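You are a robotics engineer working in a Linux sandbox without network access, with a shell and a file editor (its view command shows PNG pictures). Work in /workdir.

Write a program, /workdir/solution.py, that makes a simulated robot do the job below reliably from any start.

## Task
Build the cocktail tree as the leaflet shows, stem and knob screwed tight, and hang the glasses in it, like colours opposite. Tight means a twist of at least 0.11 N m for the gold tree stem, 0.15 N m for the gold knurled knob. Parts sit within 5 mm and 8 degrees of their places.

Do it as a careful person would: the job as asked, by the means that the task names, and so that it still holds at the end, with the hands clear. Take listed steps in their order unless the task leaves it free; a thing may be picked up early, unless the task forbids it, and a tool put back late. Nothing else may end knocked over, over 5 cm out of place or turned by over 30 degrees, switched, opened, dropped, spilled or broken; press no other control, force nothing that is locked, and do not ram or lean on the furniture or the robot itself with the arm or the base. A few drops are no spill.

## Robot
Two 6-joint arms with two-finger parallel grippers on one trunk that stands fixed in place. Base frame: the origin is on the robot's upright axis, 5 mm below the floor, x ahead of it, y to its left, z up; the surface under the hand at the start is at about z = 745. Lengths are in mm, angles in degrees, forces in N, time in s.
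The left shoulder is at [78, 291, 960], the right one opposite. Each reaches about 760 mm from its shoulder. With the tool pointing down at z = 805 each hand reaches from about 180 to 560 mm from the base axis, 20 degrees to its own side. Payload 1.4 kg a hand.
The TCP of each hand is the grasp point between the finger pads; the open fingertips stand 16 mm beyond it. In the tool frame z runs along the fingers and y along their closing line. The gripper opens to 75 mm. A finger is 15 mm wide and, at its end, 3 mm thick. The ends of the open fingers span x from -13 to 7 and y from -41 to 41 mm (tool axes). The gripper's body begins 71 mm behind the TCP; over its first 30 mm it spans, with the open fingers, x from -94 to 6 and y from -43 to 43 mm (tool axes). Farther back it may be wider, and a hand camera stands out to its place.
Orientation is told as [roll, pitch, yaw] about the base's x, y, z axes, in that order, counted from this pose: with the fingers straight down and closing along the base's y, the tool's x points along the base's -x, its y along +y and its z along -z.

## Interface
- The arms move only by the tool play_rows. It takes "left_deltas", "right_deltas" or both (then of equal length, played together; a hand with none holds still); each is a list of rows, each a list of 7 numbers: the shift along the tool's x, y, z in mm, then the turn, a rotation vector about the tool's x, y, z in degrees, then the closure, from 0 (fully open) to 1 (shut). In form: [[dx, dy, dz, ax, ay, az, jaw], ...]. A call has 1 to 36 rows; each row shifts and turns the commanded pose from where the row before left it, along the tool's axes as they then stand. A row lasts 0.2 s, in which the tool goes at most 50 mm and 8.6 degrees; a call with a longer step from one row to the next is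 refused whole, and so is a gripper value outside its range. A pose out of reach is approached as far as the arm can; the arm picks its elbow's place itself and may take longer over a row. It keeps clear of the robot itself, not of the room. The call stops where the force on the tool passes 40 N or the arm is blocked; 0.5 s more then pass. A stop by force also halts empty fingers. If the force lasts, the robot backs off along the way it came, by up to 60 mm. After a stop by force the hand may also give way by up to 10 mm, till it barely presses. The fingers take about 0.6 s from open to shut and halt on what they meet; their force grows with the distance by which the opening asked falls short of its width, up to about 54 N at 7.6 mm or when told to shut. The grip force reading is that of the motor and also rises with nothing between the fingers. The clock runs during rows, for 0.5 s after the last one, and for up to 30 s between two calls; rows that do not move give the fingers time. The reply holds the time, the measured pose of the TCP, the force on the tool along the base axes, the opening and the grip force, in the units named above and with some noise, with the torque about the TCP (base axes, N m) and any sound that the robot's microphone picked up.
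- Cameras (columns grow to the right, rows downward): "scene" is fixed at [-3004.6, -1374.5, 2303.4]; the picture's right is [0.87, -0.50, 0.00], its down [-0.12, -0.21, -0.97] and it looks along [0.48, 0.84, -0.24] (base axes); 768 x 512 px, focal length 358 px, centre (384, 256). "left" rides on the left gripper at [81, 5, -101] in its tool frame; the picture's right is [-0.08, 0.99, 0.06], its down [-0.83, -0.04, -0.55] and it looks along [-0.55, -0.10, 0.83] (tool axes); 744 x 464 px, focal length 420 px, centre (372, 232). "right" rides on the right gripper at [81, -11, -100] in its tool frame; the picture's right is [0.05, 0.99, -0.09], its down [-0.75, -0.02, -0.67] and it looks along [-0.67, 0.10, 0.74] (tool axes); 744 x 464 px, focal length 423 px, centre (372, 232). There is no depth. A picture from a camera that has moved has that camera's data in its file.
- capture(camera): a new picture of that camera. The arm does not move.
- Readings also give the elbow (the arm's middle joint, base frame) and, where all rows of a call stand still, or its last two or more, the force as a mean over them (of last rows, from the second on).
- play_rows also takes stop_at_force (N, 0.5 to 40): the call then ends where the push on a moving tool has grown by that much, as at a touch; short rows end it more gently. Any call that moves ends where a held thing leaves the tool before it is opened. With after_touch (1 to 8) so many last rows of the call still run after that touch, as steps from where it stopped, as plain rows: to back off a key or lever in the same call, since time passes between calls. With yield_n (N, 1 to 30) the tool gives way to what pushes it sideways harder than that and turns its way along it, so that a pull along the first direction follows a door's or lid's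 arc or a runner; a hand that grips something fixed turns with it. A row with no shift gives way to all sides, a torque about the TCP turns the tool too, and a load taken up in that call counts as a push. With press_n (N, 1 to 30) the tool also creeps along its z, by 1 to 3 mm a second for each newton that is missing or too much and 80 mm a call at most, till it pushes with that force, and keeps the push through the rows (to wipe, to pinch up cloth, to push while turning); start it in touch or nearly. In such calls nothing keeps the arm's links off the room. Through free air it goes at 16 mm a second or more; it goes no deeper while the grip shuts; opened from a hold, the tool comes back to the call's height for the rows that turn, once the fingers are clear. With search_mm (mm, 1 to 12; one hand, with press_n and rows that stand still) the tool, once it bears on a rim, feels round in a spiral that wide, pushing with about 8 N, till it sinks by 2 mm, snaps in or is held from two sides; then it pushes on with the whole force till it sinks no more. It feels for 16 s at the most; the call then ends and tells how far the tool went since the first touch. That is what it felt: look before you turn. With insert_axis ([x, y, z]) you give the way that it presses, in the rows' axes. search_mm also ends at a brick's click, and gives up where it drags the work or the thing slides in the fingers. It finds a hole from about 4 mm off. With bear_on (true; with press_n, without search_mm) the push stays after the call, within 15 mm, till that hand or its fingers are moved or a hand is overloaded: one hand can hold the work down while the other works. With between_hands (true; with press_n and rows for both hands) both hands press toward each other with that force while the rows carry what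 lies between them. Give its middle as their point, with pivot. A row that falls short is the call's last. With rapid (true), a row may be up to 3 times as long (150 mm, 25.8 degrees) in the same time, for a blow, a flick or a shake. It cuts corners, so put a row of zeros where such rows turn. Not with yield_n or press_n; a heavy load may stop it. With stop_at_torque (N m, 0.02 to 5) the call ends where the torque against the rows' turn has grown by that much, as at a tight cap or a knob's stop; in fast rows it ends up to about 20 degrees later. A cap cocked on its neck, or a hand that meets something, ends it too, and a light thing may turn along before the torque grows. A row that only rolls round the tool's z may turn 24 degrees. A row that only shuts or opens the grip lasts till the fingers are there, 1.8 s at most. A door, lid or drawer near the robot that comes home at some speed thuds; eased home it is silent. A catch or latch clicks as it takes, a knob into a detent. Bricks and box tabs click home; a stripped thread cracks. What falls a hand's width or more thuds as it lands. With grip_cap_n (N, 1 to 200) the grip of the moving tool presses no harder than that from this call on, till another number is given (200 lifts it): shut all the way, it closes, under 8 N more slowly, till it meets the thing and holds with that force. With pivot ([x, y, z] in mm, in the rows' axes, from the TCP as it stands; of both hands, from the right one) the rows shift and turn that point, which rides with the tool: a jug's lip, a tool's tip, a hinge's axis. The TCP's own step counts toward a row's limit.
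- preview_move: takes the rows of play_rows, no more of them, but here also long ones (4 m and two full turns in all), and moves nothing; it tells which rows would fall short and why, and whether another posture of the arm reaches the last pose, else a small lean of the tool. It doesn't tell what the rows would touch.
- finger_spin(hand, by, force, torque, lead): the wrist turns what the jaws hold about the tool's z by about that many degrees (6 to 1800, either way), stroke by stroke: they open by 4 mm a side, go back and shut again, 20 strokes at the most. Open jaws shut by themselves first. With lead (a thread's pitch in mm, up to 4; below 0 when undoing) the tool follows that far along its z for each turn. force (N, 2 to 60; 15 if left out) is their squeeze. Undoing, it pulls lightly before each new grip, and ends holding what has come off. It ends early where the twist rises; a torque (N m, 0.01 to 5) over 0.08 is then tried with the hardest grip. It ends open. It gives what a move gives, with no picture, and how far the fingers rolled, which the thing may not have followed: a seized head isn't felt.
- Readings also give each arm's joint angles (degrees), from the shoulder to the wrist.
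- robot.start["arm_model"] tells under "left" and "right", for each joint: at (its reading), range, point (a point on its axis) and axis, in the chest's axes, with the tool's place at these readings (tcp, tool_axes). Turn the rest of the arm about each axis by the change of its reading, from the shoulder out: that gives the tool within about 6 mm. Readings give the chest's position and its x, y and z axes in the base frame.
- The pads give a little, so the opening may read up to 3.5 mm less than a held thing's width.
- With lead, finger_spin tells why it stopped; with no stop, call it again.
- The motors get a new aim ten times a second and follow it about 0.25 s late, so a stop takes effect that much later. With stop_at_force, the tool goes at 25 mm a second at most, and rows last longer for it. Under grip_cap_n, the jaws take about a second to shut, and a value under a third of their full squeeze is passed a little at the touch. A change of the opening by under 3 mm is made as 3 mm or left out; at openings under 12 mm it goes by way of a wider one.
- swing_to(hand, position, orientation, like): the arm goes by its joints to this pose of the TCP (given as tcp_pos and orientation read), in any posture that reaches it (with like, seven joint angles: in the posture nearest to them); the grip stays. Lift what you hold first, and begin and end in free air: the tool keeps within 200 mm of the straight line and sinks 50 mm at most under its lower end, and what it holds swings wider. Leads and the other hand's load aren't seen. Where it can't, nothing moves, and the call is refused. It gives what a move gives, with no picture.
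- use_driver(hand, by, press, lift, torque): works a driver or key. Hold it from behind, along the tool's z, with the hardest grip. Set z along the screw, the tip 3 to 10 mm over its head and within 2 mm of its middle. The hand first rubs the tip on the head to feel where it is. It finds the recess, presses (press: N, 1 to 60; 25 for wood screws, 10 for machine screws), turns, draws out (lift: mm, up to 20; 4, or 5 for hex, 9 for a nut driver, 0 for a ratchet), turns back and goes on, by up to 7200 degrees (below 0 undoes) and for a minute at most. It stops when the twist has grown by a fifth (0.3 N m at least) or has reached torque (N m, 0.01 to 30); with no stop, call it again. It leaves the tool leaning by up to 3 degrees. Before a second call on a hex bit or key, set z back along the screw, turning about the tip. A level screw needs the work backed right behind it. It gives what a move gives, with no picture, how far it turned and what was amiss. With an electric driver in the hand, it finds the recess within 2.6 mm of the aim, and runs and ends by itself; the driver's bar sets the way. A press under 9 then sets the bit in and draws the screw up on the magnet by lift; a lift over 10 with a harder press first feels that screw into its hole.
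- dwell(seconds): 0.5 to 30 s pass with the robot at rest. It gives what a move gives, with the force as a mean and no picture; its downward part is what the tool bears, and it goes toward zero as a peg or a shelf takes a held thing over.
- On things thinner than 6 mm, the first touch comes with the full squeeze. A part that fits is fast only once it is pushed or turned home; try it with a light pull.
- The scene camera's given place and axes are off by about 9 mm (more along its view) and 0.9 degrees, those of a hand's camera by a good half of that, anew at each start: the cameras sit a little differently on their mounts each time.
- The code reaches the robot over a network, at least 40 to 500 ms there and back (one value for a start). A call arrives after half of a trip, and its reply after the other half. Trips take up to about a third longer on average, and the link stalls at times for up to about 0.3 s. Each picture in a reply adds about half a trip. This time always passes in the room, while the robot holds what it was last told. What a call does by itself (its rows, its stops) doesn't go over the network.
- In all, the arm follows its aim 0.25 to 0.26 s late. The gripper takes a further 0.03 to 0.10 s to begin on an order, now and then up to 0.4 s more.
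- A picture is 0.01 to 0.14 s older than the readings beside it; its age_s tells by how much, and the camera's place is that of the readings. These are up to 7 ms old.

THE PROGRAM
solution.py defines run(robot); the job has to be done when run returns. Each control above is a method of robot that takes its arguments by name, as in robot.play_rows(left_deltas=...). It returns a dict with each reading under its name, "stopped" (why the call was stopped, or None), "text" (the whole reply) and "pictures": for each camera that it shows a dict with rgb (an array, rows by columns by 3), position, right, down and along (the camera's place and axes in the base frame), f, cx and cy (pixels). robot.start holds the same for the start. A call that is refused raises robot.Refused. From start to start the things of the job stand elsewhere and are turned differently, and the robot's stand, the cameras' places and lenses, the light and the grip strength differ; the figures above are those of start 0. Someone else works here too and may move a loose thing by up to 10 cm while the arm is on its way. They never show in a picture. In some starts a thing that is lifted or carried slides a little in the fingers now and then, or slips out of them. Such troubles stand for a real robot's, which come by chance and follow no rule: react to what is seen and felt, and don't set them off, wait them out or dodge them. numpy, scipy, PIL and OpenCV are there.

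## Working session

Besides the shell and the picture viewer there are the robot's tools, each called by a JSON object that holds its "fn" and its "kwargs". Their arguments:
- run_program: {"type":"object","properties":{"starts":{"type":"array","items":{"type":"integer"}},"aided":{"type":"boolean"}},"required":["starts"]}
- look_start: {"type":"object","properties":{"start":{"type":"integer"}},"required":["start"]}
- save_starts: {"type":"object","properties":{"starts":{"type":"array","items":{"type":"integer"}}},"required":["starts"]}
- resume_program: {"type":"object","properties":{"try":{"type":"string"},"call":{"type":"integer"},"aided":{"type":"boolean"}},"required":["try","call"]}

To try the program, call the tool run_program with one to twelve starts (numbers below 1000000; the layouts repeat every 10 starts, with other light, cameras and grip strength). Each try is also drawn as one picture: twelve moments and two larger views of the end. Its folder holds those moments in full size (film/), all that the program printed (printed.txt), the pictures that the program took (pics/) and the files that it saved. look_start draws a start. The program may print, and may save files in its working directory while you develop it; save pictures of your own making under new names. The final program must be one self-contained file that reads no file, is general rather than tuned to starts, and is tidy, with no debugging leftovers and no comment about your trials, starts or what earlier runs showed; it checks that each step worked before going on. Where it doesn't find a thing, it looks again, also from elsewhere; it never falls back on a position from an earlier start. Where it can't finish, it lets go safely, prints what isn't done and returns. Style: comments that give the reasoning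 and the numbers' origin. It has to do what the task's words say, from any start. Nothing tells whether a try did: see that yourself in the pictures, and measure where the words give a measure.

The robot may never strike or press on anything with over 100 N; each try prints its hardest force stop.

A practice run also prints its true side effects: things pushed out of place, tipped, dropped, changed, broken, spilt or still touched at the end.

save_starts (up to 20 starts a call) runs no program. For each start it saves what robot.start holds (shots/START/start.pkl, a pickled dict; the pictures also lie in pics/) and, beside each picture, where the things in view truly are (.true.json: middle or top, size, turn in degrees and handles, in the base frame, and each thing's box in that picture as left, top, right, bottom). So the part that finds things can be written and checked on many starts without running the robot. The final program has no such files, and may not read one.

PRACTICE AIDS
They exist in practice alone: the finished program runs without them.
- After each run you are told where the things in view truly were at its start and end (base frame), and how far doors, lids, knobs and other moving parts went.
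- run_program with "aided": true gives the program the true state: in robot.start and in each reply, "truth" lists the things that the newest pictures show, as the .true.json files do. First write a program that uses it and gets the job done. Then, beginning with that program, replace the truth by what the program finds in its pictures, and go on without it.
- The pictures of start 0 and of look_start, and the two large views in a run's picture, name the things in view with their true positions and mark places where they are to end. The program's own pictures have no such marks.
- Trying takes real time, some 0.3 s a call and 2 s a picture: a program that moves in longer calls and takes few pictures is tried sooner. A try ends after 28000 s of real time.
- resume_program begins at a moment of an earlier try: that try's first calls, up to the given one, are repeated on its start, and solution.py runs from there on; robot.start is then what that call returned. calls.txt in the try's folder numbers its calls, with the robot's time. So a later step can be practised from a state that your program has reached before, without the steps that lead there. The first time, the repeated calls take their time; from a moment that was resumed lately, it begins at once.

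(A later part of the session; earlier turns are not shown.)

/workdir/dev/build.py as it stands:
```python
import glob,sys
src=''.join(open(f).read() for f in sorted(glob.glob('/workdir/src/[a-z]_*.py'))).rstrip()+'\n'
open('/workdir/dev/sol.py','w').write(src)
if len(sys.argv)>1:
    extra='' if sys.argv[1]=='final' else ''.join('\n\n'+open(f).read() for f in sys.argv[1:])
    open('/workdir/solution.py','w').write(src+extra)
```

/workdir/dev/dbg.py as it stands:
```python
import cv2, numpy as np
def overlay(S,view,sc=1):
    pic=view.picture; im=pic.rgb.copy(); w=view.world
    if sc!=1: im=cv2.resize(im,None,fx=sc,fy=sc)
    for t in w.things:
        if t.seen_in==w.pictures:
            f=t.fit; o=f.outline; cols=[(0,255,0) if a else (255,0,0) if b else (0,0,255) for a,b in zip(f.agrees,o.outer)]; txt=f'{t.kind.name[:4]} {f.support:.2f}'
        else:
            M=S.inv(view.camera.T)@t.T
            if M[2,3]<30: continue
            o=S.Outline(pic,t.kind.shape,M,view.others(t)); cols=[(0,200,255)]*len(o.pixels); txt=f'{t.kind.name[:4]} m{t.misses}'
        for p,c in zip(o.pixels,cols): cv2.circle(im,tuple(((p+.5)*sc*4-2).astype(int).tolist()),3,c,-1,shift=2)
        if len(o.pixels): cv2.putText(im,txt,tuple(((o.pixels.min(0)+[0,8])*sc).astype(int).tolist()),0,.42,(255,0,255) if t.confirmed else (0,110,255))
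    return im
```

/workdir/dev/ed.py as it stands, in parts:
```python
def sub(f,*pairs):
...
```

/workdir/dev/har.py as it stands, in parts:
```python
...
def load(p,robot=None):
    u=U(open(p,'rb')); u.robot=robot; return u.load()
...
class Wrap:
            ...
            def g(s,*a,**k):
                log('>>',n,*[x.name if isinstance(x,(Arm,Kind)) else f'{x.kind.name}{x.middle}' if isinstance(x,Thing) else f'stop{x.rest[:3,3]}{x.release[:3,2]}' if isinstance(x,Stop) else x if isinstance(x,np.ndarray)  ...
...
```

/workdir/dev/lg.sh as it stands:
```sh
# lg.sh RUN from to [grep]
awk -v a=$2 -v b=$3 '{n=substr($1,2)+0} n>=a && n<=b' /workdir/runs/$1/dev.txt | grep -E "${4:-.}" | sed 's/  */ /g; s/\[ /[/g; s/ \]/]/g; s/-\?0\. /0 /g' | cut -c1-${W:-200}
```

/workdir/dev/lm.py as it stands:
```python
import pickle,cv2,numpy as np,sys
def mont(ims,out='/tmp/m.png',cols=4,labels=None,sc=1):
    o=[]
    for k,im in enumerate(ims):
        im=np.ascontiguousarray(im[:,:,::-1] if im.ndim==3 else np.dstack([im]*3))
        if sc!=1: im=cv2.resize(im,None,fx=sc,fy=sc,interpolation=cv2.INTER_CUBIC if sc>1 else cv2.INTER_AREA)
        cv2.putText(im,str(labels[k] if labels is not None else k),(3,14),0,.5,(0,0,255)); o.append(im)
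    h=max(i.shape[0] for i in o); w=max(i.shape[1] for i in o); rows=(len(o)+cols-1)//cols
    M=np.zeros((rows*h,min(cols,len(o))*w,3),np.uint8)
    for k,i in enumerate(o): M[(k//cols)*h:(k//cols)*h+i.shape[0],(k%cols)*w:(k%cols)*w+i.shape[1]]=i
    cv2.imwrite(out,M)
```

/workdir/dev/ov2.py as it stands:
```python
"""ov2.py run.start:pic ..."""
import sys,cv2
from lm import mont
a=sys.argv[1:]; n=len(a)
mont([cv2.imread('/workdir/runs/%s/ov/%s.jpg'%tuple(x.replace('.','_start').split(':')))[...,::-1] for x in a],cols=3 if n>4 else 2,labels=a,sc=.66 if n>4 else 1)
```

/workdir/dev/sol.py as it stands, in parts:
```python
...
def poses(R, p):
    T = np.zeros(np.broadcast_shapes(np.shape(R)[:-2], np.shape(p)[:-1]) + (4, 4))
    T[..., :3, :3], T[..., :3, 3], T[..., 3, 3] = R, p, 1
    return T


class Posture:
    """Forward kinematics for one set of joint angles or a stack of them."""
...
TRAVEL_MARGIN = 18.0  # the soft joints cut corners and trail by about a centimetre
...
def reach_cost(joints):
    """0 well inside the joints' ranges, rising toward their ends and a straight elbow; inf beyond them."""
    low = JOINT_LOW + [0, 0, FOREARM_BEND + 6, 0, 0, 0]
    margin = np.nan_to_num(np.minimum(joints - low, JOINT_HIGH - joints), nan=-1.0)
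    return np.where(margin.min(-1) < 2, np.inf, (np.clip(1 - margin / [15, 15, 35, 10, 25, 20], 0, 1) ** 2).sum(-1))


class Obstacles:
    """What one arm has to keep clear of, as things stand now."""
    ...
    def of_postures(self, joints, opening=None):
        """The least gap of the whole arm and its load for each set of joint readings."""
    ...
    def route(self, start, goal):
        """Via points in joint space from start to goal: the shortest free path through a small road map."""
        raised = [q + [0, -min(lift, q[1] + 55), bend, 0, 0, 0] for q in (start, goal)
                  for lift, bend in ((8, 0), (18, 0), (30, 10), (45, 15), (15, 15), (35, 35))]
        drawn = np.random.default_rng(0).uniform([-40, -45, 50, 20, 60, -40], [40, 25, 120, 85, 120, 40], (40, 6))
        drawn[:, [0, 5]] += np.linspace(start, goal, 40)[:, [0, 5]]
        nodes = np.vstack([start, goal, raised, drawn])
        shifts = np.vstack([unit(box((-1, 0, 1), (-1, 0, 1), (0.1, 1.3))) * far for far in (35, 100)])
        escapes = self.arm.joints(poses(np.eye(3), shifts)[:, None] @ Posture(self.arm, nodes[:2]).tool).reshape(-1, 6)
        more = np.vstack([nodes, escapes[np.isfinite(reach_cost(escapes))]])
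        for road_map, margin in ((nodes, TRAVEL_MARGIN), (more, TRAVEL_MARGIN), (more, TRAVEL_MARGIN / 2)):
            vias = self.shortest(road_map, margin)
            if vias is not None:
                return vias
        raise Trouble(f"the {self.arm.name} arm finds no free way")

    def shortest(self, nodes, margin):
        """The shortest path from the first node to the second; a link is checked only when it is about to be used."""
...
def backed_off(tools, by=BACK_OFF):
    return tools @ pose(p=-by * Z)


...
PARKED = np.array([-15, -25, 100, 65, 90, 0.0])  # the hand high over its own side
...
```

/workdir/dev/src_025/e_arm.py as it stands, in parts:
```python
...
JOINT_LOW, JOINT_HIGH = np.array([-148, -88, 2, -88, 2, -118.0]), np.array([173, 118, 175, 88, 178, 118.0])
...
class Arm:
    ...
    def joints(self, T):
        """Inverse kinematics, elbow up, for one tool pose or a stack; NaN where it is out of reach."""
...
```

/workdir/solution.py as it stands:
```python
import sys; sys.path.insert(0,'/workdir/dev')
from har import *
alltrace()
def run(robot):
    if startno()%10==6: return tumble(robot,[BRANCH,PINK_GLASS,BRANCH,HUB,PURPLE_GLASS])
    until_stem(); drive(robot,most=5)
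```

```bash
cd /workdir/dev; cat > nf.py <<'E'
from har import *
H=load(sys.argv[1]); arm=H.arms[int(sys.argv[2])]; w=H.world
o=Obstacles(w,arm); q=arm.joints(arm.read); print(q, reach_cost(q), o.of_postures(np.array([q,PARKED])))
t=np.linspace(0,1,30); print(o.of_postures(q+np.outer(t,PARKED-q)))
for b in o.bodies:
    a=Obstacles(w,arm); a.bodies=[b]; a.height=0; g=a.of_postures(np.array([q,PARKED]))
    if g.min()<29: print(b[1][:3,3],b[2],g)
for lift,bend in ((8, 0), (18, 0), (30, 10), (45, 15), (15, 15), (35, 35)):
    e=q+[0,-lift,bend,0,0,0]; print(lift,bend,reach_cost(e),o.of_postures(q+np.outer(np.linspace(0,1,10),e-q)))
print(JOINT_LOW,JOINT_HIGH)
E
python3 nf.py ../runs/028_start5/ck/236.pkl 1; cat ../src/e_arm.py
```

```text
[ 69.4  65.9  62.   77.6 136.  -58.4] 0.0 [8.1 8.6]
[ 8.1  4.6 -2.1 -4.4  2.3 -3.  -4.   4.8 18.8 30.  30.  30.  30.  30.  30.  30.  30.  30.  30.  30.  30.  30.  30.  30.  30.  30.  30.  27.3 17.7  8.6]
[579.5 420.2 740.2] -0.0 [30.   8.6]
[432.5 398.8 760.2] -0.0 [30.   8.6]
[462.2 183.6 741. ] -0.0 [30.   8.6]
[ 742.3 -332.9  739.7] -0.0 [30.   8.6]
[ 341.2 -321.9  740. ] -0.0 [30.   8.6]
[ 476.9 -167.2  740.2] -0.0 [30.   8.6]
[523.2 -40.3 740.1] -0.0 [30.   8.6]
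[359.8   0.8 739.7] -0.0 [8.1 8.6]
[353.  -85.4 760. ] -0.0 [30.   8.6]
[ 601.2 -198.8  739.7] -0.0 [30.   8.6]
[484.4 496.2 760.5] -0.0 [30.   8.6]
[535.1 600.  760.3] -0.0 [30.   8.6]
[ 339.2 -182.3  751.4] -0.0 [30.   8.6]
[-0. -0. -0.] 18 [14.9  8.6]
[ -0.  -0. -70.] 18 [17.8  8.6]
[ 301.6  373.8 1117.6] 30 [30.   8.6]
[ 301.6  373.8 1117.6] 30 [30.   8.6]
[ 301.6  373.8 1117.6] 30 [30.   8.6]
[ 231.6  344.7 1265.4] 30 [30.   8.6]
[ 79.5 305.  960.1] 30 [30.   8.6]
[ -28.3  276.9 1199.5] 30 [30.   8.6]
8 0 0.0 [ 8.1  6.8  5.6  4.5  4.5  3.7  0.1 -2.7  1.   4.7]
18 0 0.0 [ 8.1  5.2  3.8 -2.2  4.7 11.6 13.1 16.3 23.3 30. ]
30 10 0.0 [ 8.1  6.4 -1.2  5.3 11.  14.9 25.2 30.  30.  30. ]
45 15 0.0 [ 8.1  4.6  5.3 13.5 25.2 30.  30.  30.  30.  30. ]
15 15 0.0 [ 8.1  7.4  4.1  0.8 -2.7 -4.1 -4.5 -3.3  1.2  5.2]
35 35 0.0 [ 8.1  3.  -4.2 -3.3  6.2 16.4 13.6 18.8 13.5 14. ]
[-148.  -88.    2.  -88.    2. -118.] [173. 118. 175.  88. 178. 118.]
# ======================================================================================================
# The arms: kinematics, and a model of how the true pose differs from the one that is read
# ======================================================================================================

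# Link measures and joint ranges as in robot.start["arm_model"], without its fixed third joint.
SHOULDER_OUT, UPPER_ARM, FOREARM, FOREARM_BEND, WRIST, TOOL_LENGTH, TOOL_ASIDE = 20, 264, 252.24, 13.76, 74, 166.6, 44
JOINT_LOW, JOINT_HIGH = np.array([-148, -88, 2, -88, 2, -118.0]), np.array([173, 118, 175, 88, 178, 118.0])
USUAL_JOINTS = np.array([15, 25, 85, 60, 90, 0.0])
DOWN = np.diag([-1.0, 1.0, -1.0])  # the tool's axes at orientation [0, 0, 0]

# Standard deviations of the error model: shift and tilt of the arm's base, then for each joint its offset, its
# sag under gravity (per N m), and its error growing with the angle and with its square (per 100 degrees).
ERROR_SPREAD = np.r_[7, 7, 7, 1, 1, 1.5, 1.5, 1.5, 2, 2, 2, 0, 0.15, 0.2, 0.8, 0.8, 0, [1.2] * 6, [0.5] * 6]

LINK = {name: Shape().add_piece(box(*spans), BLACK) for name, spans in {
    "upper arm": ((-45, 45), (-45, 45), (-40, 300)), "forearm": ((-75, 45), (-45, 45), (-40, 290)),
    "wrist": ((-95, 32), (-32, 32), (-70, 32)), "motor": ((-100, -12), (-32, 32), (-200, -85)),
    "camera": ((-20, 112), (-26, 26), (-135, -90))}.items()}


def frame(z, x):
    """Axes with the given z, and x as near to the given direction as can be."""
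    z = unit(z)
    y = unit(np.cross(z, x))
    return np.stack([np.cross(y, z), y, np.broadcast_to(z, y.shape)], axis=-1)


def poses(R, p):
    T = np.zeros(np.broadcast_shapes(np.shape(R)[:-2], np.shape(p)[:-1]) + (4, 4))
    T[..., :3, :3], T[..., :3, 3], T[..., 3, 3] = R, p, 1
    return T


class Posture:
    """Forward kinematics for one set of joint angles or a stack of them."""

    def __init__(self, arm, joints):
        q = np.moveaxis(np.asarray(joints) * DEG, -1, 0)[..., None]
        out = np.cos(q[0]) * X - arm.side * np.sin(q[0]) * Y
        across = np.cross(Z, out)

        def pitched(a):
            return np.sin(a) * out + np.cos(a) * Z

        self.shoulder = arm.base + SHOULDER_OUT * out
        self.elbow = self.shoulder + UPPER_ARM * pitched(q[1])
        self.wrist = self.elbow + FOREARM * pitched(q[1] + q[2] - FOREARM_BEND * DEG)
        self.ahead, self.under = pitched(q[1] + q[2] + q[3]), pitched(q[1] + q[2] + q[3] + np.pi / 2)
        self.knuckle = self.wrist + WRIST * self.ahead
        z = np.sin(q[4]) * self.ahead - arm.side * np.cos(q[4]) * across
        x = np.cos(q[5]) * self.under - arm.side * np.sin(q[5]) * np.cross(z, self.under)
        self.tool = poses(frame(z, x), self.knuckle + TOOL_LENGTH * z + TOOL_ASIDE * x)
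        self.pivots = [arm.base, self.shoulder, self.elbow, self.wrist, self.knuckle, self.knuckle]
        self.axes = [-arm.side * Z, across, across, across, -arm.side * self.under, -arm.side * z]

    def gravity(self):
        """Rough torque (N m) of the links' weight on each joint; the sag that goes with it is estimated."""
        weights = [(14, (self.shoulder + self.elbow) / 2), (10, (self.elbow + self.wrist) / 2), (5, self.wrist),
                   (10, self.knuckle + 55 * self.tool[..., :3, 2])]
        return np.stack([sum((np.cross(at - pivot, -Z * newton / 1000) * axis).sum(-1) for newton, at in weights[k:])
                         for k, pivot, axis in zip((0, 0, 1, 2, 3, 3), self.pivots, self.axes)], axis=-1)


class Arm:
    """One arm. `read` and `aim` are tool poses as the robot counts them; true_pose() corrects such a pose."""

    def __init__(self, name, start):
        self.name, self.side = name, 1 if name == "left" else -1
        self.base = np.array(start["chest position"]) + [60, 300 * self.side, 0]
        self.errors, self.wobble = np.zeros(len(ERROR_SPREAD)), np.zeros(6)
        self.note(start)
        self.aim, self.adrift, self.jaw = self.read, False, 1 - min(self.opening, 75) / 75
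        self.lens = {key: start["pictures"][name][key] for key in ("f", "cx", "cy")}
        model = start["arm_model"][name]
        exact = pose(Rotation.from_matrix(np.array(model["tool_axes"]).T).as_matrix(), self.read[:3, 3])
        self.told_mount = inv(exact) @ camera_pose(start["pictures"][name])
        self.pictured_at, self.whites, self.held = self.joints(self.read), [], None

    def note(self, reply):
        turn = Rotation.from_euler("xyz", reply[self.name + "_orientation"], degrees=True).as_matrix()
        self.read = pose(turn @ DOWN, reply[self.name + "_tcp_pos"])
        self.opening, self.twist = reply[self.name + "_width"], reply[self.name + "_ft_torque"][2]

    def joints(self, T):
        """Inverse kinematics, elbow up, for one tool pose or a stack; NaN where it is out of reach."""
        x, z = T[..., :3, 0], T[..., :3, 2]
        knuckle = T[..., :3, 3] - TOOL_LENGTH * z - TOOL_ASIDE * x - self.base
        out = unit(knuckle * [1, 1, 0])
        pitch = (np.arctan2((z * out).sum(-1), z[..., 2]) + 0.5) % (2 * np.pi) - 0.5
        under = np.cos(pitch)[..., None] * out - np.sin(pitch)[..., None] * Z
        r = (knuckle * out).sum(-1) - SHOULDER_OUT - WRIST * np.sin(pitch)
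        h = knuckle[..., 2] - WRIST * np.cos(pitch)
        cosine = (r * r + h * h - UPPER_ARM ** 2 - FOREARM ** 2) / (2 * UPPER_ARM * FOREARM)
        bend = np.arccos(np.where(abs(cosine) <= 1.002, np.clip(cosine, -1, 1), np.nan))
        lift = np.arctan2(r, h) - np.arctan2(FOREARM * np.sin(bend), UPPER_ARM + FOREARM * np.cos(bend))
        bend = bend + FOREARM_BEND * DEG
        aside = np.arcsin(np.clip((z * np.cross(Z, out)).sum(-1), -1, 1))
        roll = np.arctan2((np.cross(under, x) * z).sum(-1), (under * x).sum(-1))
        return np.stack([-self.side * np.arctan2(out[..., 1], out[..., 0]), lift, bend, pitch - lift - bend,
                         np.pi / 2 + self.side * aside, -self.side * roll], axis=-1) / DEG

    def error_terms(self, q):
        away = (q - USUAL_JOINTS) / 100
        return np.stack([np.ones_like(q), Posture(self, q).gravity(), away, away ** 2], axis=-2)

    def joint_errors(self, q):
        return (self.error_terms(q) * self.errors[5:].reshape(4, 6)).sum(-2)

    def base_error(self):
        return pose(rot([*self.errors[3:5], 0]), self.base + self.errors[:3]) @ pose(p=-self.base)

    def true_pose(self, read):
        q = self.joints(read)
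        return nudged(self.base_error() @ Posture(self, q + self.joint_errors(q)).tool, self.wobble)

    def joints_for(self, T):
        """The joint readings at which the tool truly is at T (one pose or a stack)."""
        T = poses(rot(-self.wobble[3:]) @ T[..., :3, :3], T[..., :3, 3] - self.wobble[:3])
        true = self.joints(inv(self.base_error()) @ T)
        return true - self.joint_errors(true - self.errors[5:11])

    def locate(self, size):
        """The true tool pose and its derivative by the estimator's state."""
        q = self.joints(self.read)
        posture, T = Posture(self, q + self.joint_errors(q)), self.true_pose(self.read)
        by_joint = np.array([np.r_[np.cross(axis, posture.tool[:3, 3] - pivot) * DEG, axis]
                             for pivot, axis in zip(posture.pivots, posture.axes)]).T
        J = np.zeros((6, size))
        J[:, self.slots] = np.hstack([step_map(np.eye(3), T[:3, 3] - self.base)[:, :5],
                                      *(by_joint * term for term in self.error_terms(q)), np.eye(6)])
        return T, J

    def correct(self, step):
        self.errors, self.wobble = self.errors + step[:-6], self.wobble + step[-6:]

    @property
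    def T(self):
        return self.true_pose(self.read)

    def bodies(self):
        """The arm as (shape, pose) bodies, to tell what it hides from the other camera."""
        p, T = Posture(self, self.joints(self.read)), self.T
        ahead = [np.cross(p.axes[1], b - a) for a, b in ((p.shoulder, p.elbow), (p.elbow, p.wrist))]
        return [(hand_shape(round(self.opening)), T), (LINK["motor"], T), (LINK["camera"], T),
                (LINK["wrist"], pose(frame(p.ahead, p.under), p.knuckle)),
                (LINK["upper arm"], pose(frame(p.elbow - p.shoulder, ahead[0]), p.shoulder)),
                (LINK["forearm"], pose(frame(p.wrist - p.elbow, ahead[1]), p.elbow))]


def camera_pose(data):
    axes = np.array([data["right"], data["down"], data["along"]]).T
    return pose(Rotation.from_matrix(axes).as_matrix(), data["position"])
```

```bash
cd /workdir/dev; cat ed.py; cat > e1.py <<'E'
from ed import *
sub('g_', '''        escapes = self.arm.joints(poses(np.eye(3), shifts)[:, None] @ Posture(self.arm, nodes[:2]).tool).reshape(-1, 6)
        more = np.vstack([nodes, escapes[np.isfinite(reach_cost(escapes))]])
        for road_map, margin in ((nodes, TRAVEL_MARGIN), (more, TRAVEL_MARGIN), (more, TRAVEL_MARGIN / 2)):
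            vias = self.shortest(road_map, margin)
''','''        ends = Posture(self.arm, nodes[:2]).tool
        escapes = [*(poses(np.eye(3), shifts)[:, None] @ ends), *(backed_off(ends, far) for far in (25, 50, 90))]
        escapes = self.arm.joints(np.vstack(escapes))
        more = np.vstack([nodes, escapes[np.isfinite(reach_cost(escapes))]])
        for road_map, share in ((nodes, 1), (more, 1), (more, 0.5), (more, 0.2)):
            vias = self.shortest(road_map, share * TRAVEL_MARGIN)
''')
E
python3 e1.py; python3 build.py; cat >> nf.py <<'E'
v=o.route(q,PARKED); print(v); print([o.of_postures(np.linspace(a,b,12)) for a,b in zip(v,v[1:])])
E
python3 nf.py ../runs/028_start5/ck/236.pkl 1 | tail -8; for r in 5 25 18 12; do echo == $r; python3 pu.py 028.$r 30; done
```

```text
def sub(f,*pairs):
    p=f'/workdir/src/{f}' if not f.startswith('/') else f
    import glob
    p=glob.glob(p+'*')[0]; s=open(p).read()
    for a,b in zip(pairs[::2],pairs[1::2]):
        if isinstance(a,tuple):
            i=s.index(a[0]); j=s.index(a[1],i) if a[1] else len(s); s=s[:i]+b+s[j:]
        else:
            assert s.count(a)==1,(s.count(a),a); s=s.replace(a,b)
    open(p,'w').write(s)
45 15 0.0 [ 8.1  4.6  5.3 13.5 25.2 30.  30.  30.  30.  30. ]
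15 15 0.0 [ 8.1  7.4  4.1  0.8 -2.7 -4.1 -4.5 -3.3  1.2  5.2]
35 35 0.0 [ 8.1  3.  -4.2 -3.3  6.2 16.4 13.6 18.8 13.5 14. ]
[-148.  -88.    2.  -88.    2. -118.] [173. 118. 175.  88. 178. 118.]
[[ 69.4  65.9  62.   77.6 136.  -58.4]
 [ 56.8  19.6  68.6  55.   86.6   1.6]
 [-15.  -25.  100.   65.   90.    0. ]]
[array([ 8.1, 10.1,  5.2,  3.9, 10.9, 19.8, 30. , 30. , 30. , 30. , 30. , 30. ]), array([30. , 30. , 30. , 30. , 30. , 30. , 30. , 30. , 30. , 30. , 27.6,  8.6])]
== 5
74 pic 20 r hub 715 ax [-0.  0.  1.] tip [-13.  -9.  30.] -> [-91. -36.  16.] x [ 0.2  1.  -0.2] gap 1.3 moved [-63. -20.]
93 pic 24 l bran 726 ax [-0.1  0.2  1. ] tip [22. -4. 29.] -> [-56. -10.  23.] x [ 0.2 -1.  -0.1] gap 2.1 moved [-81. -10.]
122 pic 31 l knob 743 ax [ 0.9  0.4 -0. ] tip [ 6. -1. 25.] -> [-77.  -3.  15.] x [ 0.2  1.  -0.1] gap -0.8 moved [-40. -13.]
138 pic 34 l knob 703 ax [0.9 0.4 0. ] tip [31.  1. 21.] -> [-45.   1.  18.] x [ 0.2  1.  -0.1] gap 1.6 moved [-77.  -3.]
174 pic 41 r hub 775 ax [0. 0. 1.] tip [-18. -14.  30.] -> [-87. -49.  30.] x [ 0.2  1.  -0.1] gap 0.8 moved [-66. -32.]
== 25
89 pic 25 r hub 713 ax [-0.  0.  1.] tip [-17. -11.  29.] -> [-90. -39.  28.] x [ 0.2  1.  -0.2] gap 0.4 moved [-67. -27.]
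105 pic 28 l bran 731 ax [-0.1  0.2  1. ] tip [22. -4. 28.] -> [-59. -13.  22.] x [ 0.2 -1.  -0.1] gap 1.4 moved [-83. -16.]
137 pic 35 l knob 748 ax [0.9 0.4 0. ] tip [ 8. -0. 28.] -> [-77.  -1.  12.] x [ 0.2  1.  -0.1] gap 2.3 moved [-42. -39.]
155 pic 38 l knob 706 ax [ 0.7  0.7 -0. ] tip [15. 29. 11.] -> [-25. -28.   9.] x [ 0.2 -1.  -0.2] gap 1.0 moved [-13. -40.]
== 18
147 pic 38 l bran 712 ax [-0.   0.2  1. ] tip [17. 12. 21.] -> [-26. -46.  21.] x [ 0.2 -1.  -0.1] gap 0.3 moved [-44. -54.]
160 pic 41 l bran 670 ax [-0.1  0.2  1. ] tip [24.  4. 19.] -> [-41. -27.  20.] x [ 0.2 -1.  -0.2] gap 0.7 moved [-61. -26.]
309 pic 75 r hub 819 ax [-0. -0.  1.] tip [ 7. 37. 24.] -> [-25.  -8.  24.] x [-0.  1.  0.] gap -2.5 moved [-19. -46.]
324 pic 78 r hub 800 ax [-0. -0.  1.] tip [20. 31. 29.] -> [-1. 17. 26.] x [-0.  1.  0.] gap 0.8 moved [ -7. -15.]
335 pic 81 r hub 793 ax [-0. -0.  1.] tip [24. 38. 33.] -> [ 3. 17. 26.] x [-0. -1.  0.] gap -1.8 moved [ -6. -22.]
346 pic 84 r hub 787 ax [-0. -0.  1.] tip [  8. -36.  39.] -> [-25.  33.  27.] x [-0.  1.  0.] gap -0.1 moved [10. 54.]
362 pic 87 r hub 798 ax [-0. -0.  1.] tip [ 36. -11.  48.] -> [-49.  -8.  30.] x [-0. -1.  0.] gap -0.0 moved [-53.  30.]
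381 pic 92 r hub 745 ax [-0. -0.  1.] tip [-0. -3. 28.] -> [-79.   0.  29.] x [ 0.2  1.  -0.1] gap -1.6 moved [-73.   2.]
447 pic 106 l purp 840 ax [-0. -0.  1.] tip [-5. 35. 28.] -> [-29. -33.  26.] x [-0.  1. -0.] gap 0.7 moved [-11. -74.]
459 pic 109 l purp 832 ax [-0.2  1.  -0. ] tip [-21.  49.  31.] -> [-14.  -6.  32.] x [-0.  1. -0.] gap -1.0 moved [ 14. -38.]
474 pic 112 l purp 848 ax [-0.6  0.7  0.2] tip [-32.  37.  30.] -> [-17.  -5.  29.] x [ 0. -1.  0.] gap 0.4 moved [ 17. -39.]
487 pic 115 l purp 865 ax [-0.5  0.8  0.4] tip [-38.  47.  28.] -> [-27.  24.  29.] x [ 0. -1. -0.] gap 9.2 moved [  5. -12.]
552 pic 131 r purp 734 ax [0.2 0.9 0.3] tip [10. 60.  8.] -> [ -5. -11.   4.] x [ 0.2 -1.  -0.1] gap 3.8 moved [-12. -55.]
596 pic 142 r purp 767 ax [0.5 0.8 0.4] tip [ 40. -11.  31.] -> [-37.  -1.  29.] x [-0. -1.  0.] gap -1.9 moved [-62.   7.]
== 12
193 pic 50 r bran 801 ax [0. 0. 1.] tip [13. 12. 52.] -> [-54. -26.  51.] x [-0.  1.  0.] gap -2.0 moved [  7. -88.]
205 pic 53 r bran 812 ax [ 0.  0. -1.] tip [-32. -10.  32.] -> [-108.  -32.   28.] x [-0. -1.  0.] gap 2.1 moved [-63. -15.]
218 pic 56 r bran 811 ax [ 0.  0. -1.] tip [-32.  -9.  32.] -> [-108.  -29.   27.] x [ 0. -1.  0.] gap 1.9 moved [-6.  1.]
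252 pic 65 r bran 803 ax [ 0.  0. -1.] tip [-33. -16.  30.] -> [-100.  -51.   31.] x [ 0. -1.  0.] gap 1.0 moved [-66. -30.]
263 pic 68 r bran 737 ax [ 0.  0. -1.] tip [32. 42. 27.] -> [-26.  -4.  27.] x [-0.  1.  0.] gap -0.5 moved [ -3. -24.]
274 pic 71 r bran 734 ax [ 0.  0. -1.] tip [-31. -14.  31.] -> [-106.  -42.   28.] x [ 0. -1.  0.] gap 2.3 moved [-56.  10.]
304 pic 78 r bran 713 ax [ 0.  0. -1.] tip [10.  5. 18.] -> [-62. -21.  18.] x [ 0.2 -1.  -0.1] gap 0.4 moved [-67. -22.]
318 pic 81 r bran 647 ax [-0.  0. -1.] tip [ 9.  3. 17.] -> [-72. -13.   7.] x [ 0.1  1.  -0.2] gap 0.2 moved [-48.  -9.]
330 pic 84 r bran 599 ax [ 0.  0. -1.] tip [ 9.  6. 17.] -> [-71. -11.   9.] x [ 0.1 -1.  -0.2] gap 0.2 moved [-32.  -5.]
```

```bash
cd /workdir/dev; W=130 bash lg.sh 028_start18 0 700 '>> (set_aside|make_way|rake_in|push|draw_foot|lay_down)|##'
```

```text
[28 58] >> set_aside branch[490.1 211.1 751.4]
[33 68] ## TROUBLE the branch is not where it was ['set_aside:2091', 'fetch:1941', 'pick:1852', 'approach:1841']
[36 76] >> set_aside branch[489.3 212.1 751.5]
[53 99] >> set_aside knob[491.3 86.3 757.6]
[67 125] >> draw_foot
[86 156] >> draw_foot
[105 183] >> set_aside branch[663.5 267.2 769.]
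[121 205] >> set_aside branch[599.8 -21.2 752.8]
[139 229] >> set_aside branch[771.4 270.8 753.]
[139 229] >> make_way branch[771.4 270.8 753.]
[141 234] >> push left branch[771.4 270.9 753.1]
[151 264] >> set_aside branch[725.4 218.6 753.]
[151 264] >> make_way branch[725.4 218.6 753.]
[153 268] >> push left branch[725.4 216.9 753.1]
[164 300] >> set_aside branch[661.9 198.7 753.2]
[181 328] >> set_aside hub[860.3 -124. 761.]
[181 328] >> make_way hub[860.3 -124. 761.]
[184 336] >> set_aside pink glass[507. -116.1 785.1]
[200 370] >> set_aside hub[860.3 -123.7 762.9]
[200 370] >> make_way hub[860.3 -123.7 762.9]
[202 375] >> set_aside pink glass[479.5 -261. 785.6]
[223 413] >> set_aside hub[860.1 -123.7 762.5]
[223 413] >> make_way hub[860.1 -123.7 762.5]
[225 417] >> set_aside pink glass[500.8 -300 786.4]
[244 455] >> set_aside hub[859.9 -123.7 762.1]
[244 455] >> make_way hub[859.9 -123.7 762.1]
[246 459] >> set_aside purple glass[694.4 -131.8 786.3]
[262 492] >> set_aside hub[859.7 -123.9 760.7]
[262 492] >> make_way hub[859.7 -123.9 760.7]
[264 495] >> rake_in right hub[859.7 -123.9 760.6]
[296 556] >> push right hub[859.6 -123.5 760.1]
[313 584] >> push right hub[850.6 -172.9 760.5]
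[328 606] >> push right hub[845.3 -189.2 760.5]
[339 630] >> push right hub[842. -211.9 760.4]
[350 655] >> push right hub[845.9 -157.6 760.4]
[366 685] >> set_aside branch[794.3 -200.4 844.2]
[373 698] >> set_aside hub[787.3 -137.1 760.7]
[373 698] >> make_way hub[787.3 -137.1 760.7]
[375 703] >> push right hub[787. -137.2 760.5]
[385 741] >> set_aside purple glass[837.2 -19.4 784.7]
[385 741] >> make_way purple glass[837.2 -19.4 784.7]
[387 746] >> rake_in left purple glass[837.2 -19.5 784.7]
[436 826] >> push left purple glass[836.6 -19.5 784.6]
[451 855] >> push left purple glass[798.4 -84.2 775.5]
[463 874] >> push left purple glass[792.7 -123.7 776.5]
[478 902] >> push left purple glass[788.2 -167.7 775.4]
[491 923] >> push left purple glass[785.7 -180 775.2]
[492 923] >> set_aside branch[743.8 -130.3 839.3]
[499 937] >> set_aside purple glass[785.4 -180 775.]
[499 937] >> make_way purple glass[785.4 -180 775.]
[502 945] >> set_aside hub[714.7 -151. 760.3]
[521 978] >> set_aside purple glass[784.2 -179.4 775.4]
[521 978] >> make_way purple glass[784.2 -179.4 775.4]
[523 981] >> set_aside pink glass[676.1 -279.9 784.7]
[544 1015] >> set_aside purple glass[784.1 -179.3 775.4]
[544 1015] >> make_way purple glass[784.1 -179.3 775.4]
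[546 1019] >> push right purple glass[784. -179.2 775.4]
[558 1057] >> set_aside purple glass[819.8 -199.6 774.7]
[558 1057] >> make_way purple glass[819.8 -199.6 774.7]
[560 1060] >> rake_in right purple glass[820.5 -199.1 775.3]
[586 1111] >> push right purple glass[820.5 -199.5 775.4]
[600 1137] >> set_aside branch[779.2 -235.4 841.3]
[614 1161] >> set_aside purple glass[730.4 -217.1 775.6]
[614 1161] >> make_way purple glass[730.4 -217.1 775.6]
[620 1170] >> set_aside purple glass[730.8 -217.2 775.5]
[620 1170] >> make_way purple glass[730.8 -217.2 775.5]
[622 1172] >> push right purple glass[730.4 -217.4 775.6]
[652 1238] >> set_aside purple glass[731.5 -215. 775.6]
[652 1238] >> make_way purple glass[731.5 -215. 775.6]
[654 1241] >> set_aside purple glass[752.5 -222.2 768.2]
[654 1241] >> make_way purple glass[752.5 -222.2 768.2]
[656 1244] >> make_way stem[901.6 -313. 766.4]
[658 1247] >> rake_in right stem[901.6 -313.1 766.4]
[667 1269] >> push right stem[901.6 -313.1 766.4]
[670 1278] >> lay_down right
[679 1295] ## END 0 pics 172 cpu 280
```

```bash
cd /workdir/dev; W=150 bash lg.sh 028_start12 100 700 '>> (set_aside|make_way|rake_in|push|draw_foot|lay_down)|##|NEW|GONE|STOP'; python3 ov2.py 028.12:49 028.12:51 028.12:57 028.12:66 028.12:82 028.12:88
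```

```text
[110 191] r 4 [20.3 -8.8 -9.5 0 0 0.] 1.0 -> [541.1 -483.2 791.6] [2.2 -34.6 -49.1] F [-0.6 -1. -0.1] t -0.01 w 0.0 39.7 STOP stopped in row 4 (right 
[114 195] >> draw_foot
[135 224] >> draw_foot
[151 250] >> set_aside branch[804.5 -449.5 751.1]
[155 257] ## TROUBLE the branch cannot be taken as planned ['set_aside:2091', 'fetch:1941', 'pick:1852', 'approach:1831']
[156 261] >> set_aside branch[850.1 -165.4 767.7]
[156 261] >> make_way branch[850.1 -165.4 767.7]
[158 264] >> rake_in right branch[850.2 -165. 767.5]
[185 316] >> push right branch[849.7 -164.1 767.6]
[197 340] >> push right branch[870.7 -249.9 762.9]
[209 365] >> push right branch[808.1 -268.5 763.2]
[222 387] >> push right branch[864. -248.9 761.3]
[223 387] >> set_aside branch[747.6 -303.6 836.1]
[231 402] >> set_aside branch[863.4 -249.4 761.2]
[231 402] >> make_way branch[863.4 -249.4 761.2]
[233 406] >> rake_in right branch[861. -251.2 763.1]
[243 430] >> push right branch[860.9 -251.2 763.1]
[256 454] >> push right branch[796.4 -285.4 763.]
[267 478] >> push right branch[794.2 -310.4 763.2]
[278 502] >> set_aside branch[672.6 -369.9 843.2]
[286 515] >> set_aside branch[737. -301.1 737.8]
[286 515] >> make_way branch[737. -301.1 737.8]
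[288 519] ## TROUBLE the branch is out of reach ['draw_nearer:2139']
[289 535] >> set_aside branch[736.8 -301.6 737.9]
[289 535] >> make_way branch[736.8 -301.6 737.9]
[291 537] >> set_aside branch[776.3 -317.2 760.8]
[291 537] >> make_way branch[776.3 -317.2 760.8]
[293 540] >> push right branch[773.8 -318. 762.6]
[308 574] >> set_aside branch[705.5 -338.4 763.2]
[308 574] >> make_way branch[705.5 -338.4 763.2]
[310 579] >> push right branch[705.5 -338.4 763.2]
[322 614] >> set_aside branch[656.7 -345.3 763.4]
[322 614] >> make_way branch[656.7 -345.3 763.4]
[324 620] >> push right branch[656.8 -345.7 763.2]
[334 652] >> set_aside branch[624.3 -348.5 763.1]
[350 677] >> set_aside branch[880.1 -502.2 763.4]
[350 677] >> make_way branch[880.1 -502.2 763.4]
[352 684] ## TROUBLE the branch is out of reach ['draw_nearer:2139']
[353 698] >> set_aside branch[880.1 -502.2 763.3]
[353 698] >> make_way branch[880.1 -502.2 763.3]
[355 701] ## TROUBLE the branch is out of reach ['draw_nearer:2139']
[356 716] >> set_aside branch[880.2 -502.3 763.3]
[356 716] >> make_way branch[880.2 -502.3 763.3]
[358 718] ## TROUBLE the branch is out of reach ['draw_nearer:2139']
[359 734] ## END 0 pics 92 cpu 182
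```

View /tmp/m.png

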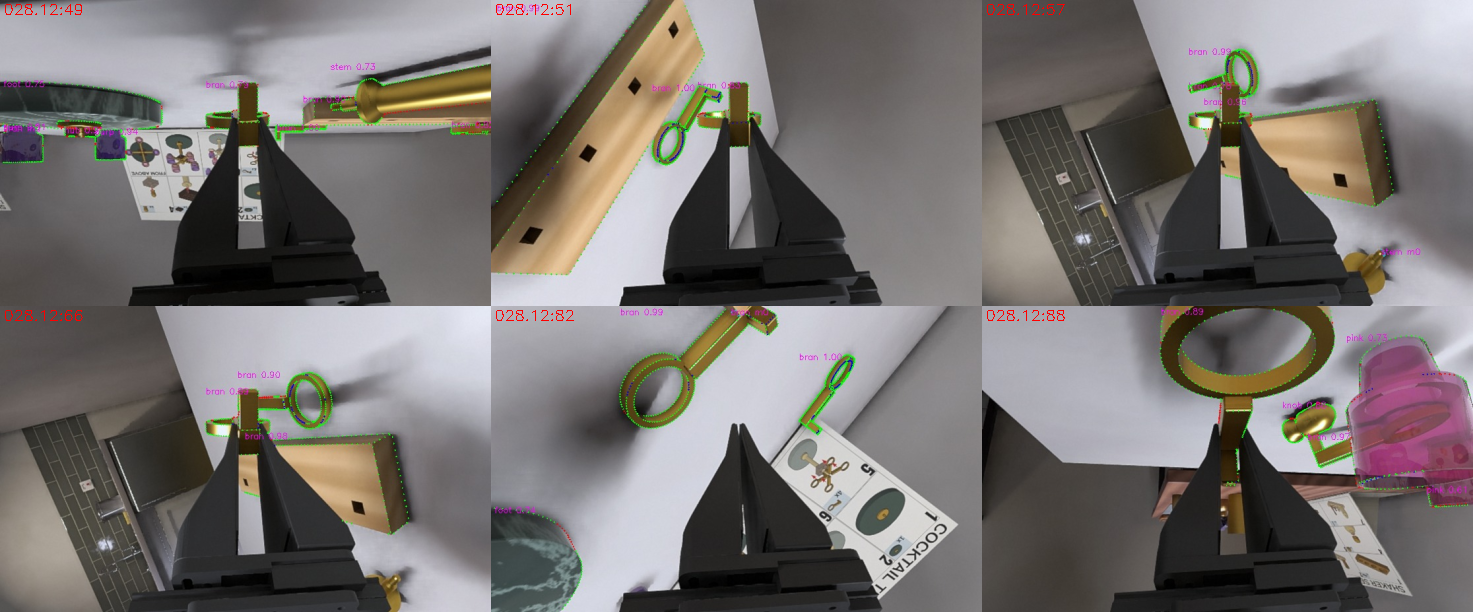

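```bash
cd /workdir/dev; W=190 bash lg.sh 028_start12 150 160; W=190 bash lg.sh 028_start12 160 352 'PIC.*bran'; python3 ov2.py 028.12:38 028.12:39 028.12:40 028.12:41 028.12:42 028.12:43
```

```text
[150 250] r 4 [0.1 -0.5 -37.6 0 0 0.] 0.69 -> [408.2 -418.9 829.1] [-12.6 -3. 59.8] F [0.8 -0.6 -0.8] t 0.01 w 22.7 0.1 
[151 250] PIC 39 r 0.2s 3 foot[6.7 -3.6 0 0 0 -0.] s0.94/0.61
[151 250] CHECKPOINT 
[151 250] >> set_aside branch[804.5 -449.5 751.1]
[151 250] >> fetch branch[804.5 -449.5 751.1] 
[151 250] >> pick right branch[804.5 -449.5 751.1] 
[152 255] r 11 [-122.3 -161.5 169.1 31.5 -28.6 33.2] 0.4 -> [698.6 -447.3 808.1] [-40.6 -43.1 44.2] F [-4.3 -0.3 1.2] t -0.03 w 44.6 0.1 
[153 255] PIC 40 r 0.7s 2 bran m1
[154 257] r 3 [-17.7 -12.4 -53.3 0 0 -0.] 0.4 -> [667.8 -442. 851.2] [-40.5 -43.1 44.1] F [4.4 -1. -0.6] t -0.03 w 44.6 0.1 
[155 257] PIC 41 r 1.0s 3 bran[85. -80.8 -6.2 158.4 74.2 -20.6] s0.99/0.91
[155 257] ## TROUBLE the branch cannot be taken as planned ['set_aside:2091', 'fetch:1941', 'pick:1852', 'approach:1831']
[156 261] r {'seconds': 2} -> [667.9 -442. 850.8] [-40.5 -43.1 44.1] F [2.4 -0.1 -0.7] t -0.03 w 44.6 0.0 
[156 261] CHECKPOINT 
[156 261] >> set_aside branch[850.1 -165.4 767.7]
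[156 261] >> fetch branch[850.1 -165.4 767.7] 
[156 261] >> make_way branch[850.1 -165.4 767.7]
[156 261] >> look_anew branch[850.1 -165.4 767.7]
[157 264] r 8 [-113.7 190.2 -79.8 -24.8 11.2 15.6] 0.0 -> [621. -230.4 935.2] [0.3 -37.4 20.3] F [-1.9 -1.2 -1.6] t 0.05 w 74.5 0.3 
[158 264] PIC 42 r 0.1s 2 
[158 264] >> rake_in right branch[850.2 -165. 767.5]
[158 264] >> fetch branch[480.4 -223.4 751.3] 
[158 264] >> pick right branch[480.4 -223.4 751.3] 
[159 279] r 8 [145.9 81.3 69.2 -5.5 39.4 -16.] 0.4 -> [489.5 -205.7 822.4] [1.3 1.3 36.9] F [-4.4 -0.8 0.1] t -0.05 w 44.6 0.1 
[160 279] PIC 43 r 0.6s 3 
[167 287] PIC 44 r 0.2s 2 HELD bran[0.3 0.1 0.9 -0.7 1. -0.2] s0.90/0.42
[169 291] PIC 45 r 0.1s 2 HELD bran[0.2 -0.3 -0.9 0 -2.9 0.2] s0.73/0.41
[185 316] PIC 48 r 0.3s 9 HELD bran[-0.4 0.1 1.7 0.9 0 -0.1] s0.74/0.64
[186 316] PIC 49 r 0.3s 9 HELD bran[-0.3 0.1 0.5 0.1 0 -0.1] s0.79/0.68
[188 323] PIC 50 r 0.2s 3 HELD bran[0.1 -0.2 -0.3 -0.3 0.2 0.2] s0.90/0.62
[197 340] PIC 51 r 0.9s 3 HELD bran[0 0 0 -0.3 0 -0.] s0.83/0.72; bran[58.5 -10.2 -9.9 -173.4 -48.2 -0.5] s1.00/0.94
[198 340] PIC 52 r 0.2s 3 HELD bran[0 0 0 -0.3 0 -0.1] s0.85/0.72
[200 349] PIC 53 r 0.1s 3 HELD bran[-0.2 0.1 -0.1 0.1 0 0.] s0.92/0.76
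[209 365] PIC 54 r 1.6s 2 HELD bran[-0.1 0 0.1 0 0 -0.] s0.85/0.69; bran m1
[210 365] PIC 55 r 0.2s 3 HELD bran[-0.1 0.1 0.1 0 0 0.] s0.83/0.72; bran[61.3 19.4 -0.1 0 0 -0.1] s1.00/0.87
[212 370] PIC 56 r 0.1s 3 HELD bran[0 0 0.1 0.1 0 -0.] s0.92/0.75
[222 387] PIC 57 r 1.2s 3 HELD bran[-0.1 0 0.1 0 0 0.] s0.78/0.64; bran[57.3 17.1 -1.4 0.2 -0.3 -2.1] s0.99/0.89
[223 387] PIC 58 r 0.1s 3 HELD bran[-0.1 0.4 0 0.1 0 0.3] s0.78/0.65
[225 395] PIC 59 r 0.5s 4 HELD bran[0 -0.2 0.1 0.1 -0.5 -0.3] s0.67/0.36
[231 402] PIC 60 r 1.0s 4 bran[3.9 1.5 -0.9 -0.1 -0.7 0.1] s0.86/0.81
[243 430] PIC 63 r 0.6s 4 HELD bran[-0.1 0 -1.1 -0.3 -0.2 0.1] s0.72/0.37
[244 430] PIC 64 r 0.6s 4 HELD bran[0.2 0 -0.3 0 0 -0.] s0.70/0.36
[246 437] PIC 65 r 0.1s 3 HELD bran[0 0 0.3 0.7 0.4 -0.2] s0.90/0.74
[256 454] PIC 66 r 0.2s 3 HELD bran[0 0 0.1 0.1 0 -0.1] s0.89/0.73; bran[-6.6 -8.1 -0.1 0 0 -5.5] s0.90/0.77
[257 454] PIC 67 r 0.1s 3 HELD bran[0 0 0.1 0.1 0 -0.] s0.91/0.76
[259 463] PIC 68 r 0.1s 3 HELD bran[0 -0.1 0.1 -0.2 0.2 -0.1] s0.91/0.67
[267 478] PIC 69 r 0.2s 3 HELD bran[-0.1 0 0.1 -0.2 0 -0.] s0.92/0.74; bran[45.7 12.6 0 0 0.1 0.1] s1.00/1.00
[268 478] PIC 70 r 0.2s 3 HELD bran[-0.1 0 0.1 -0.2 0 -0.] s0.92/0.80
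[270 486] PIC 71 r 0.1s 3 HELD bran[0 0.1 0 0.2 -0.1 0.] s0.96/0.75
[278 502] PIC 72 r 1.3s 3 HELD bran[0 0.1 0 0.1 0 -0.] s0.90/0.74; bran[-56. 55.5 -21.9 65.4 167.3 0.6] s0.85/0.58
[280 508] PIC 73 r 0.6s 5 HELD bran[0 0.1 0 -0.3 -0.1 0.1] s0.75/0.45
[286 515] PIC 74 r 1.0s 5 bran[4.7 1.1 -1.5 -0.2 -1. -0.5] s0.84/0.74
[291 537] PIC 76 r 0.6s 5 bran[100.4 -43.6 17.7 74.8 162.9 0.5] s0.91/0.91
[308 574] PIC 79 r 0.2s 3 bran[-8.2 -5.4 -0.1 0 0.1 -2.5] s0.97/0.97
[322 614] PIC 82 r 0.2s 3 bran[18.8 1.8 0 0 0 0.1] s0.99/0.90
[334 652] PIC 85 r 0.2s 3 bran[33.5 2.5 0 0 0 0.] s0.97/0.90
[343 664] PIC 87 r 0.2s 4 HELD bran[-1. -0.1 0 -0.1 -0.1 0.] s0.89/0.63
[345 671] PIC 88 r 0.2s 5 HELD bran[0 0 0.1 0 0 -0.1] s0.89/0.63
```

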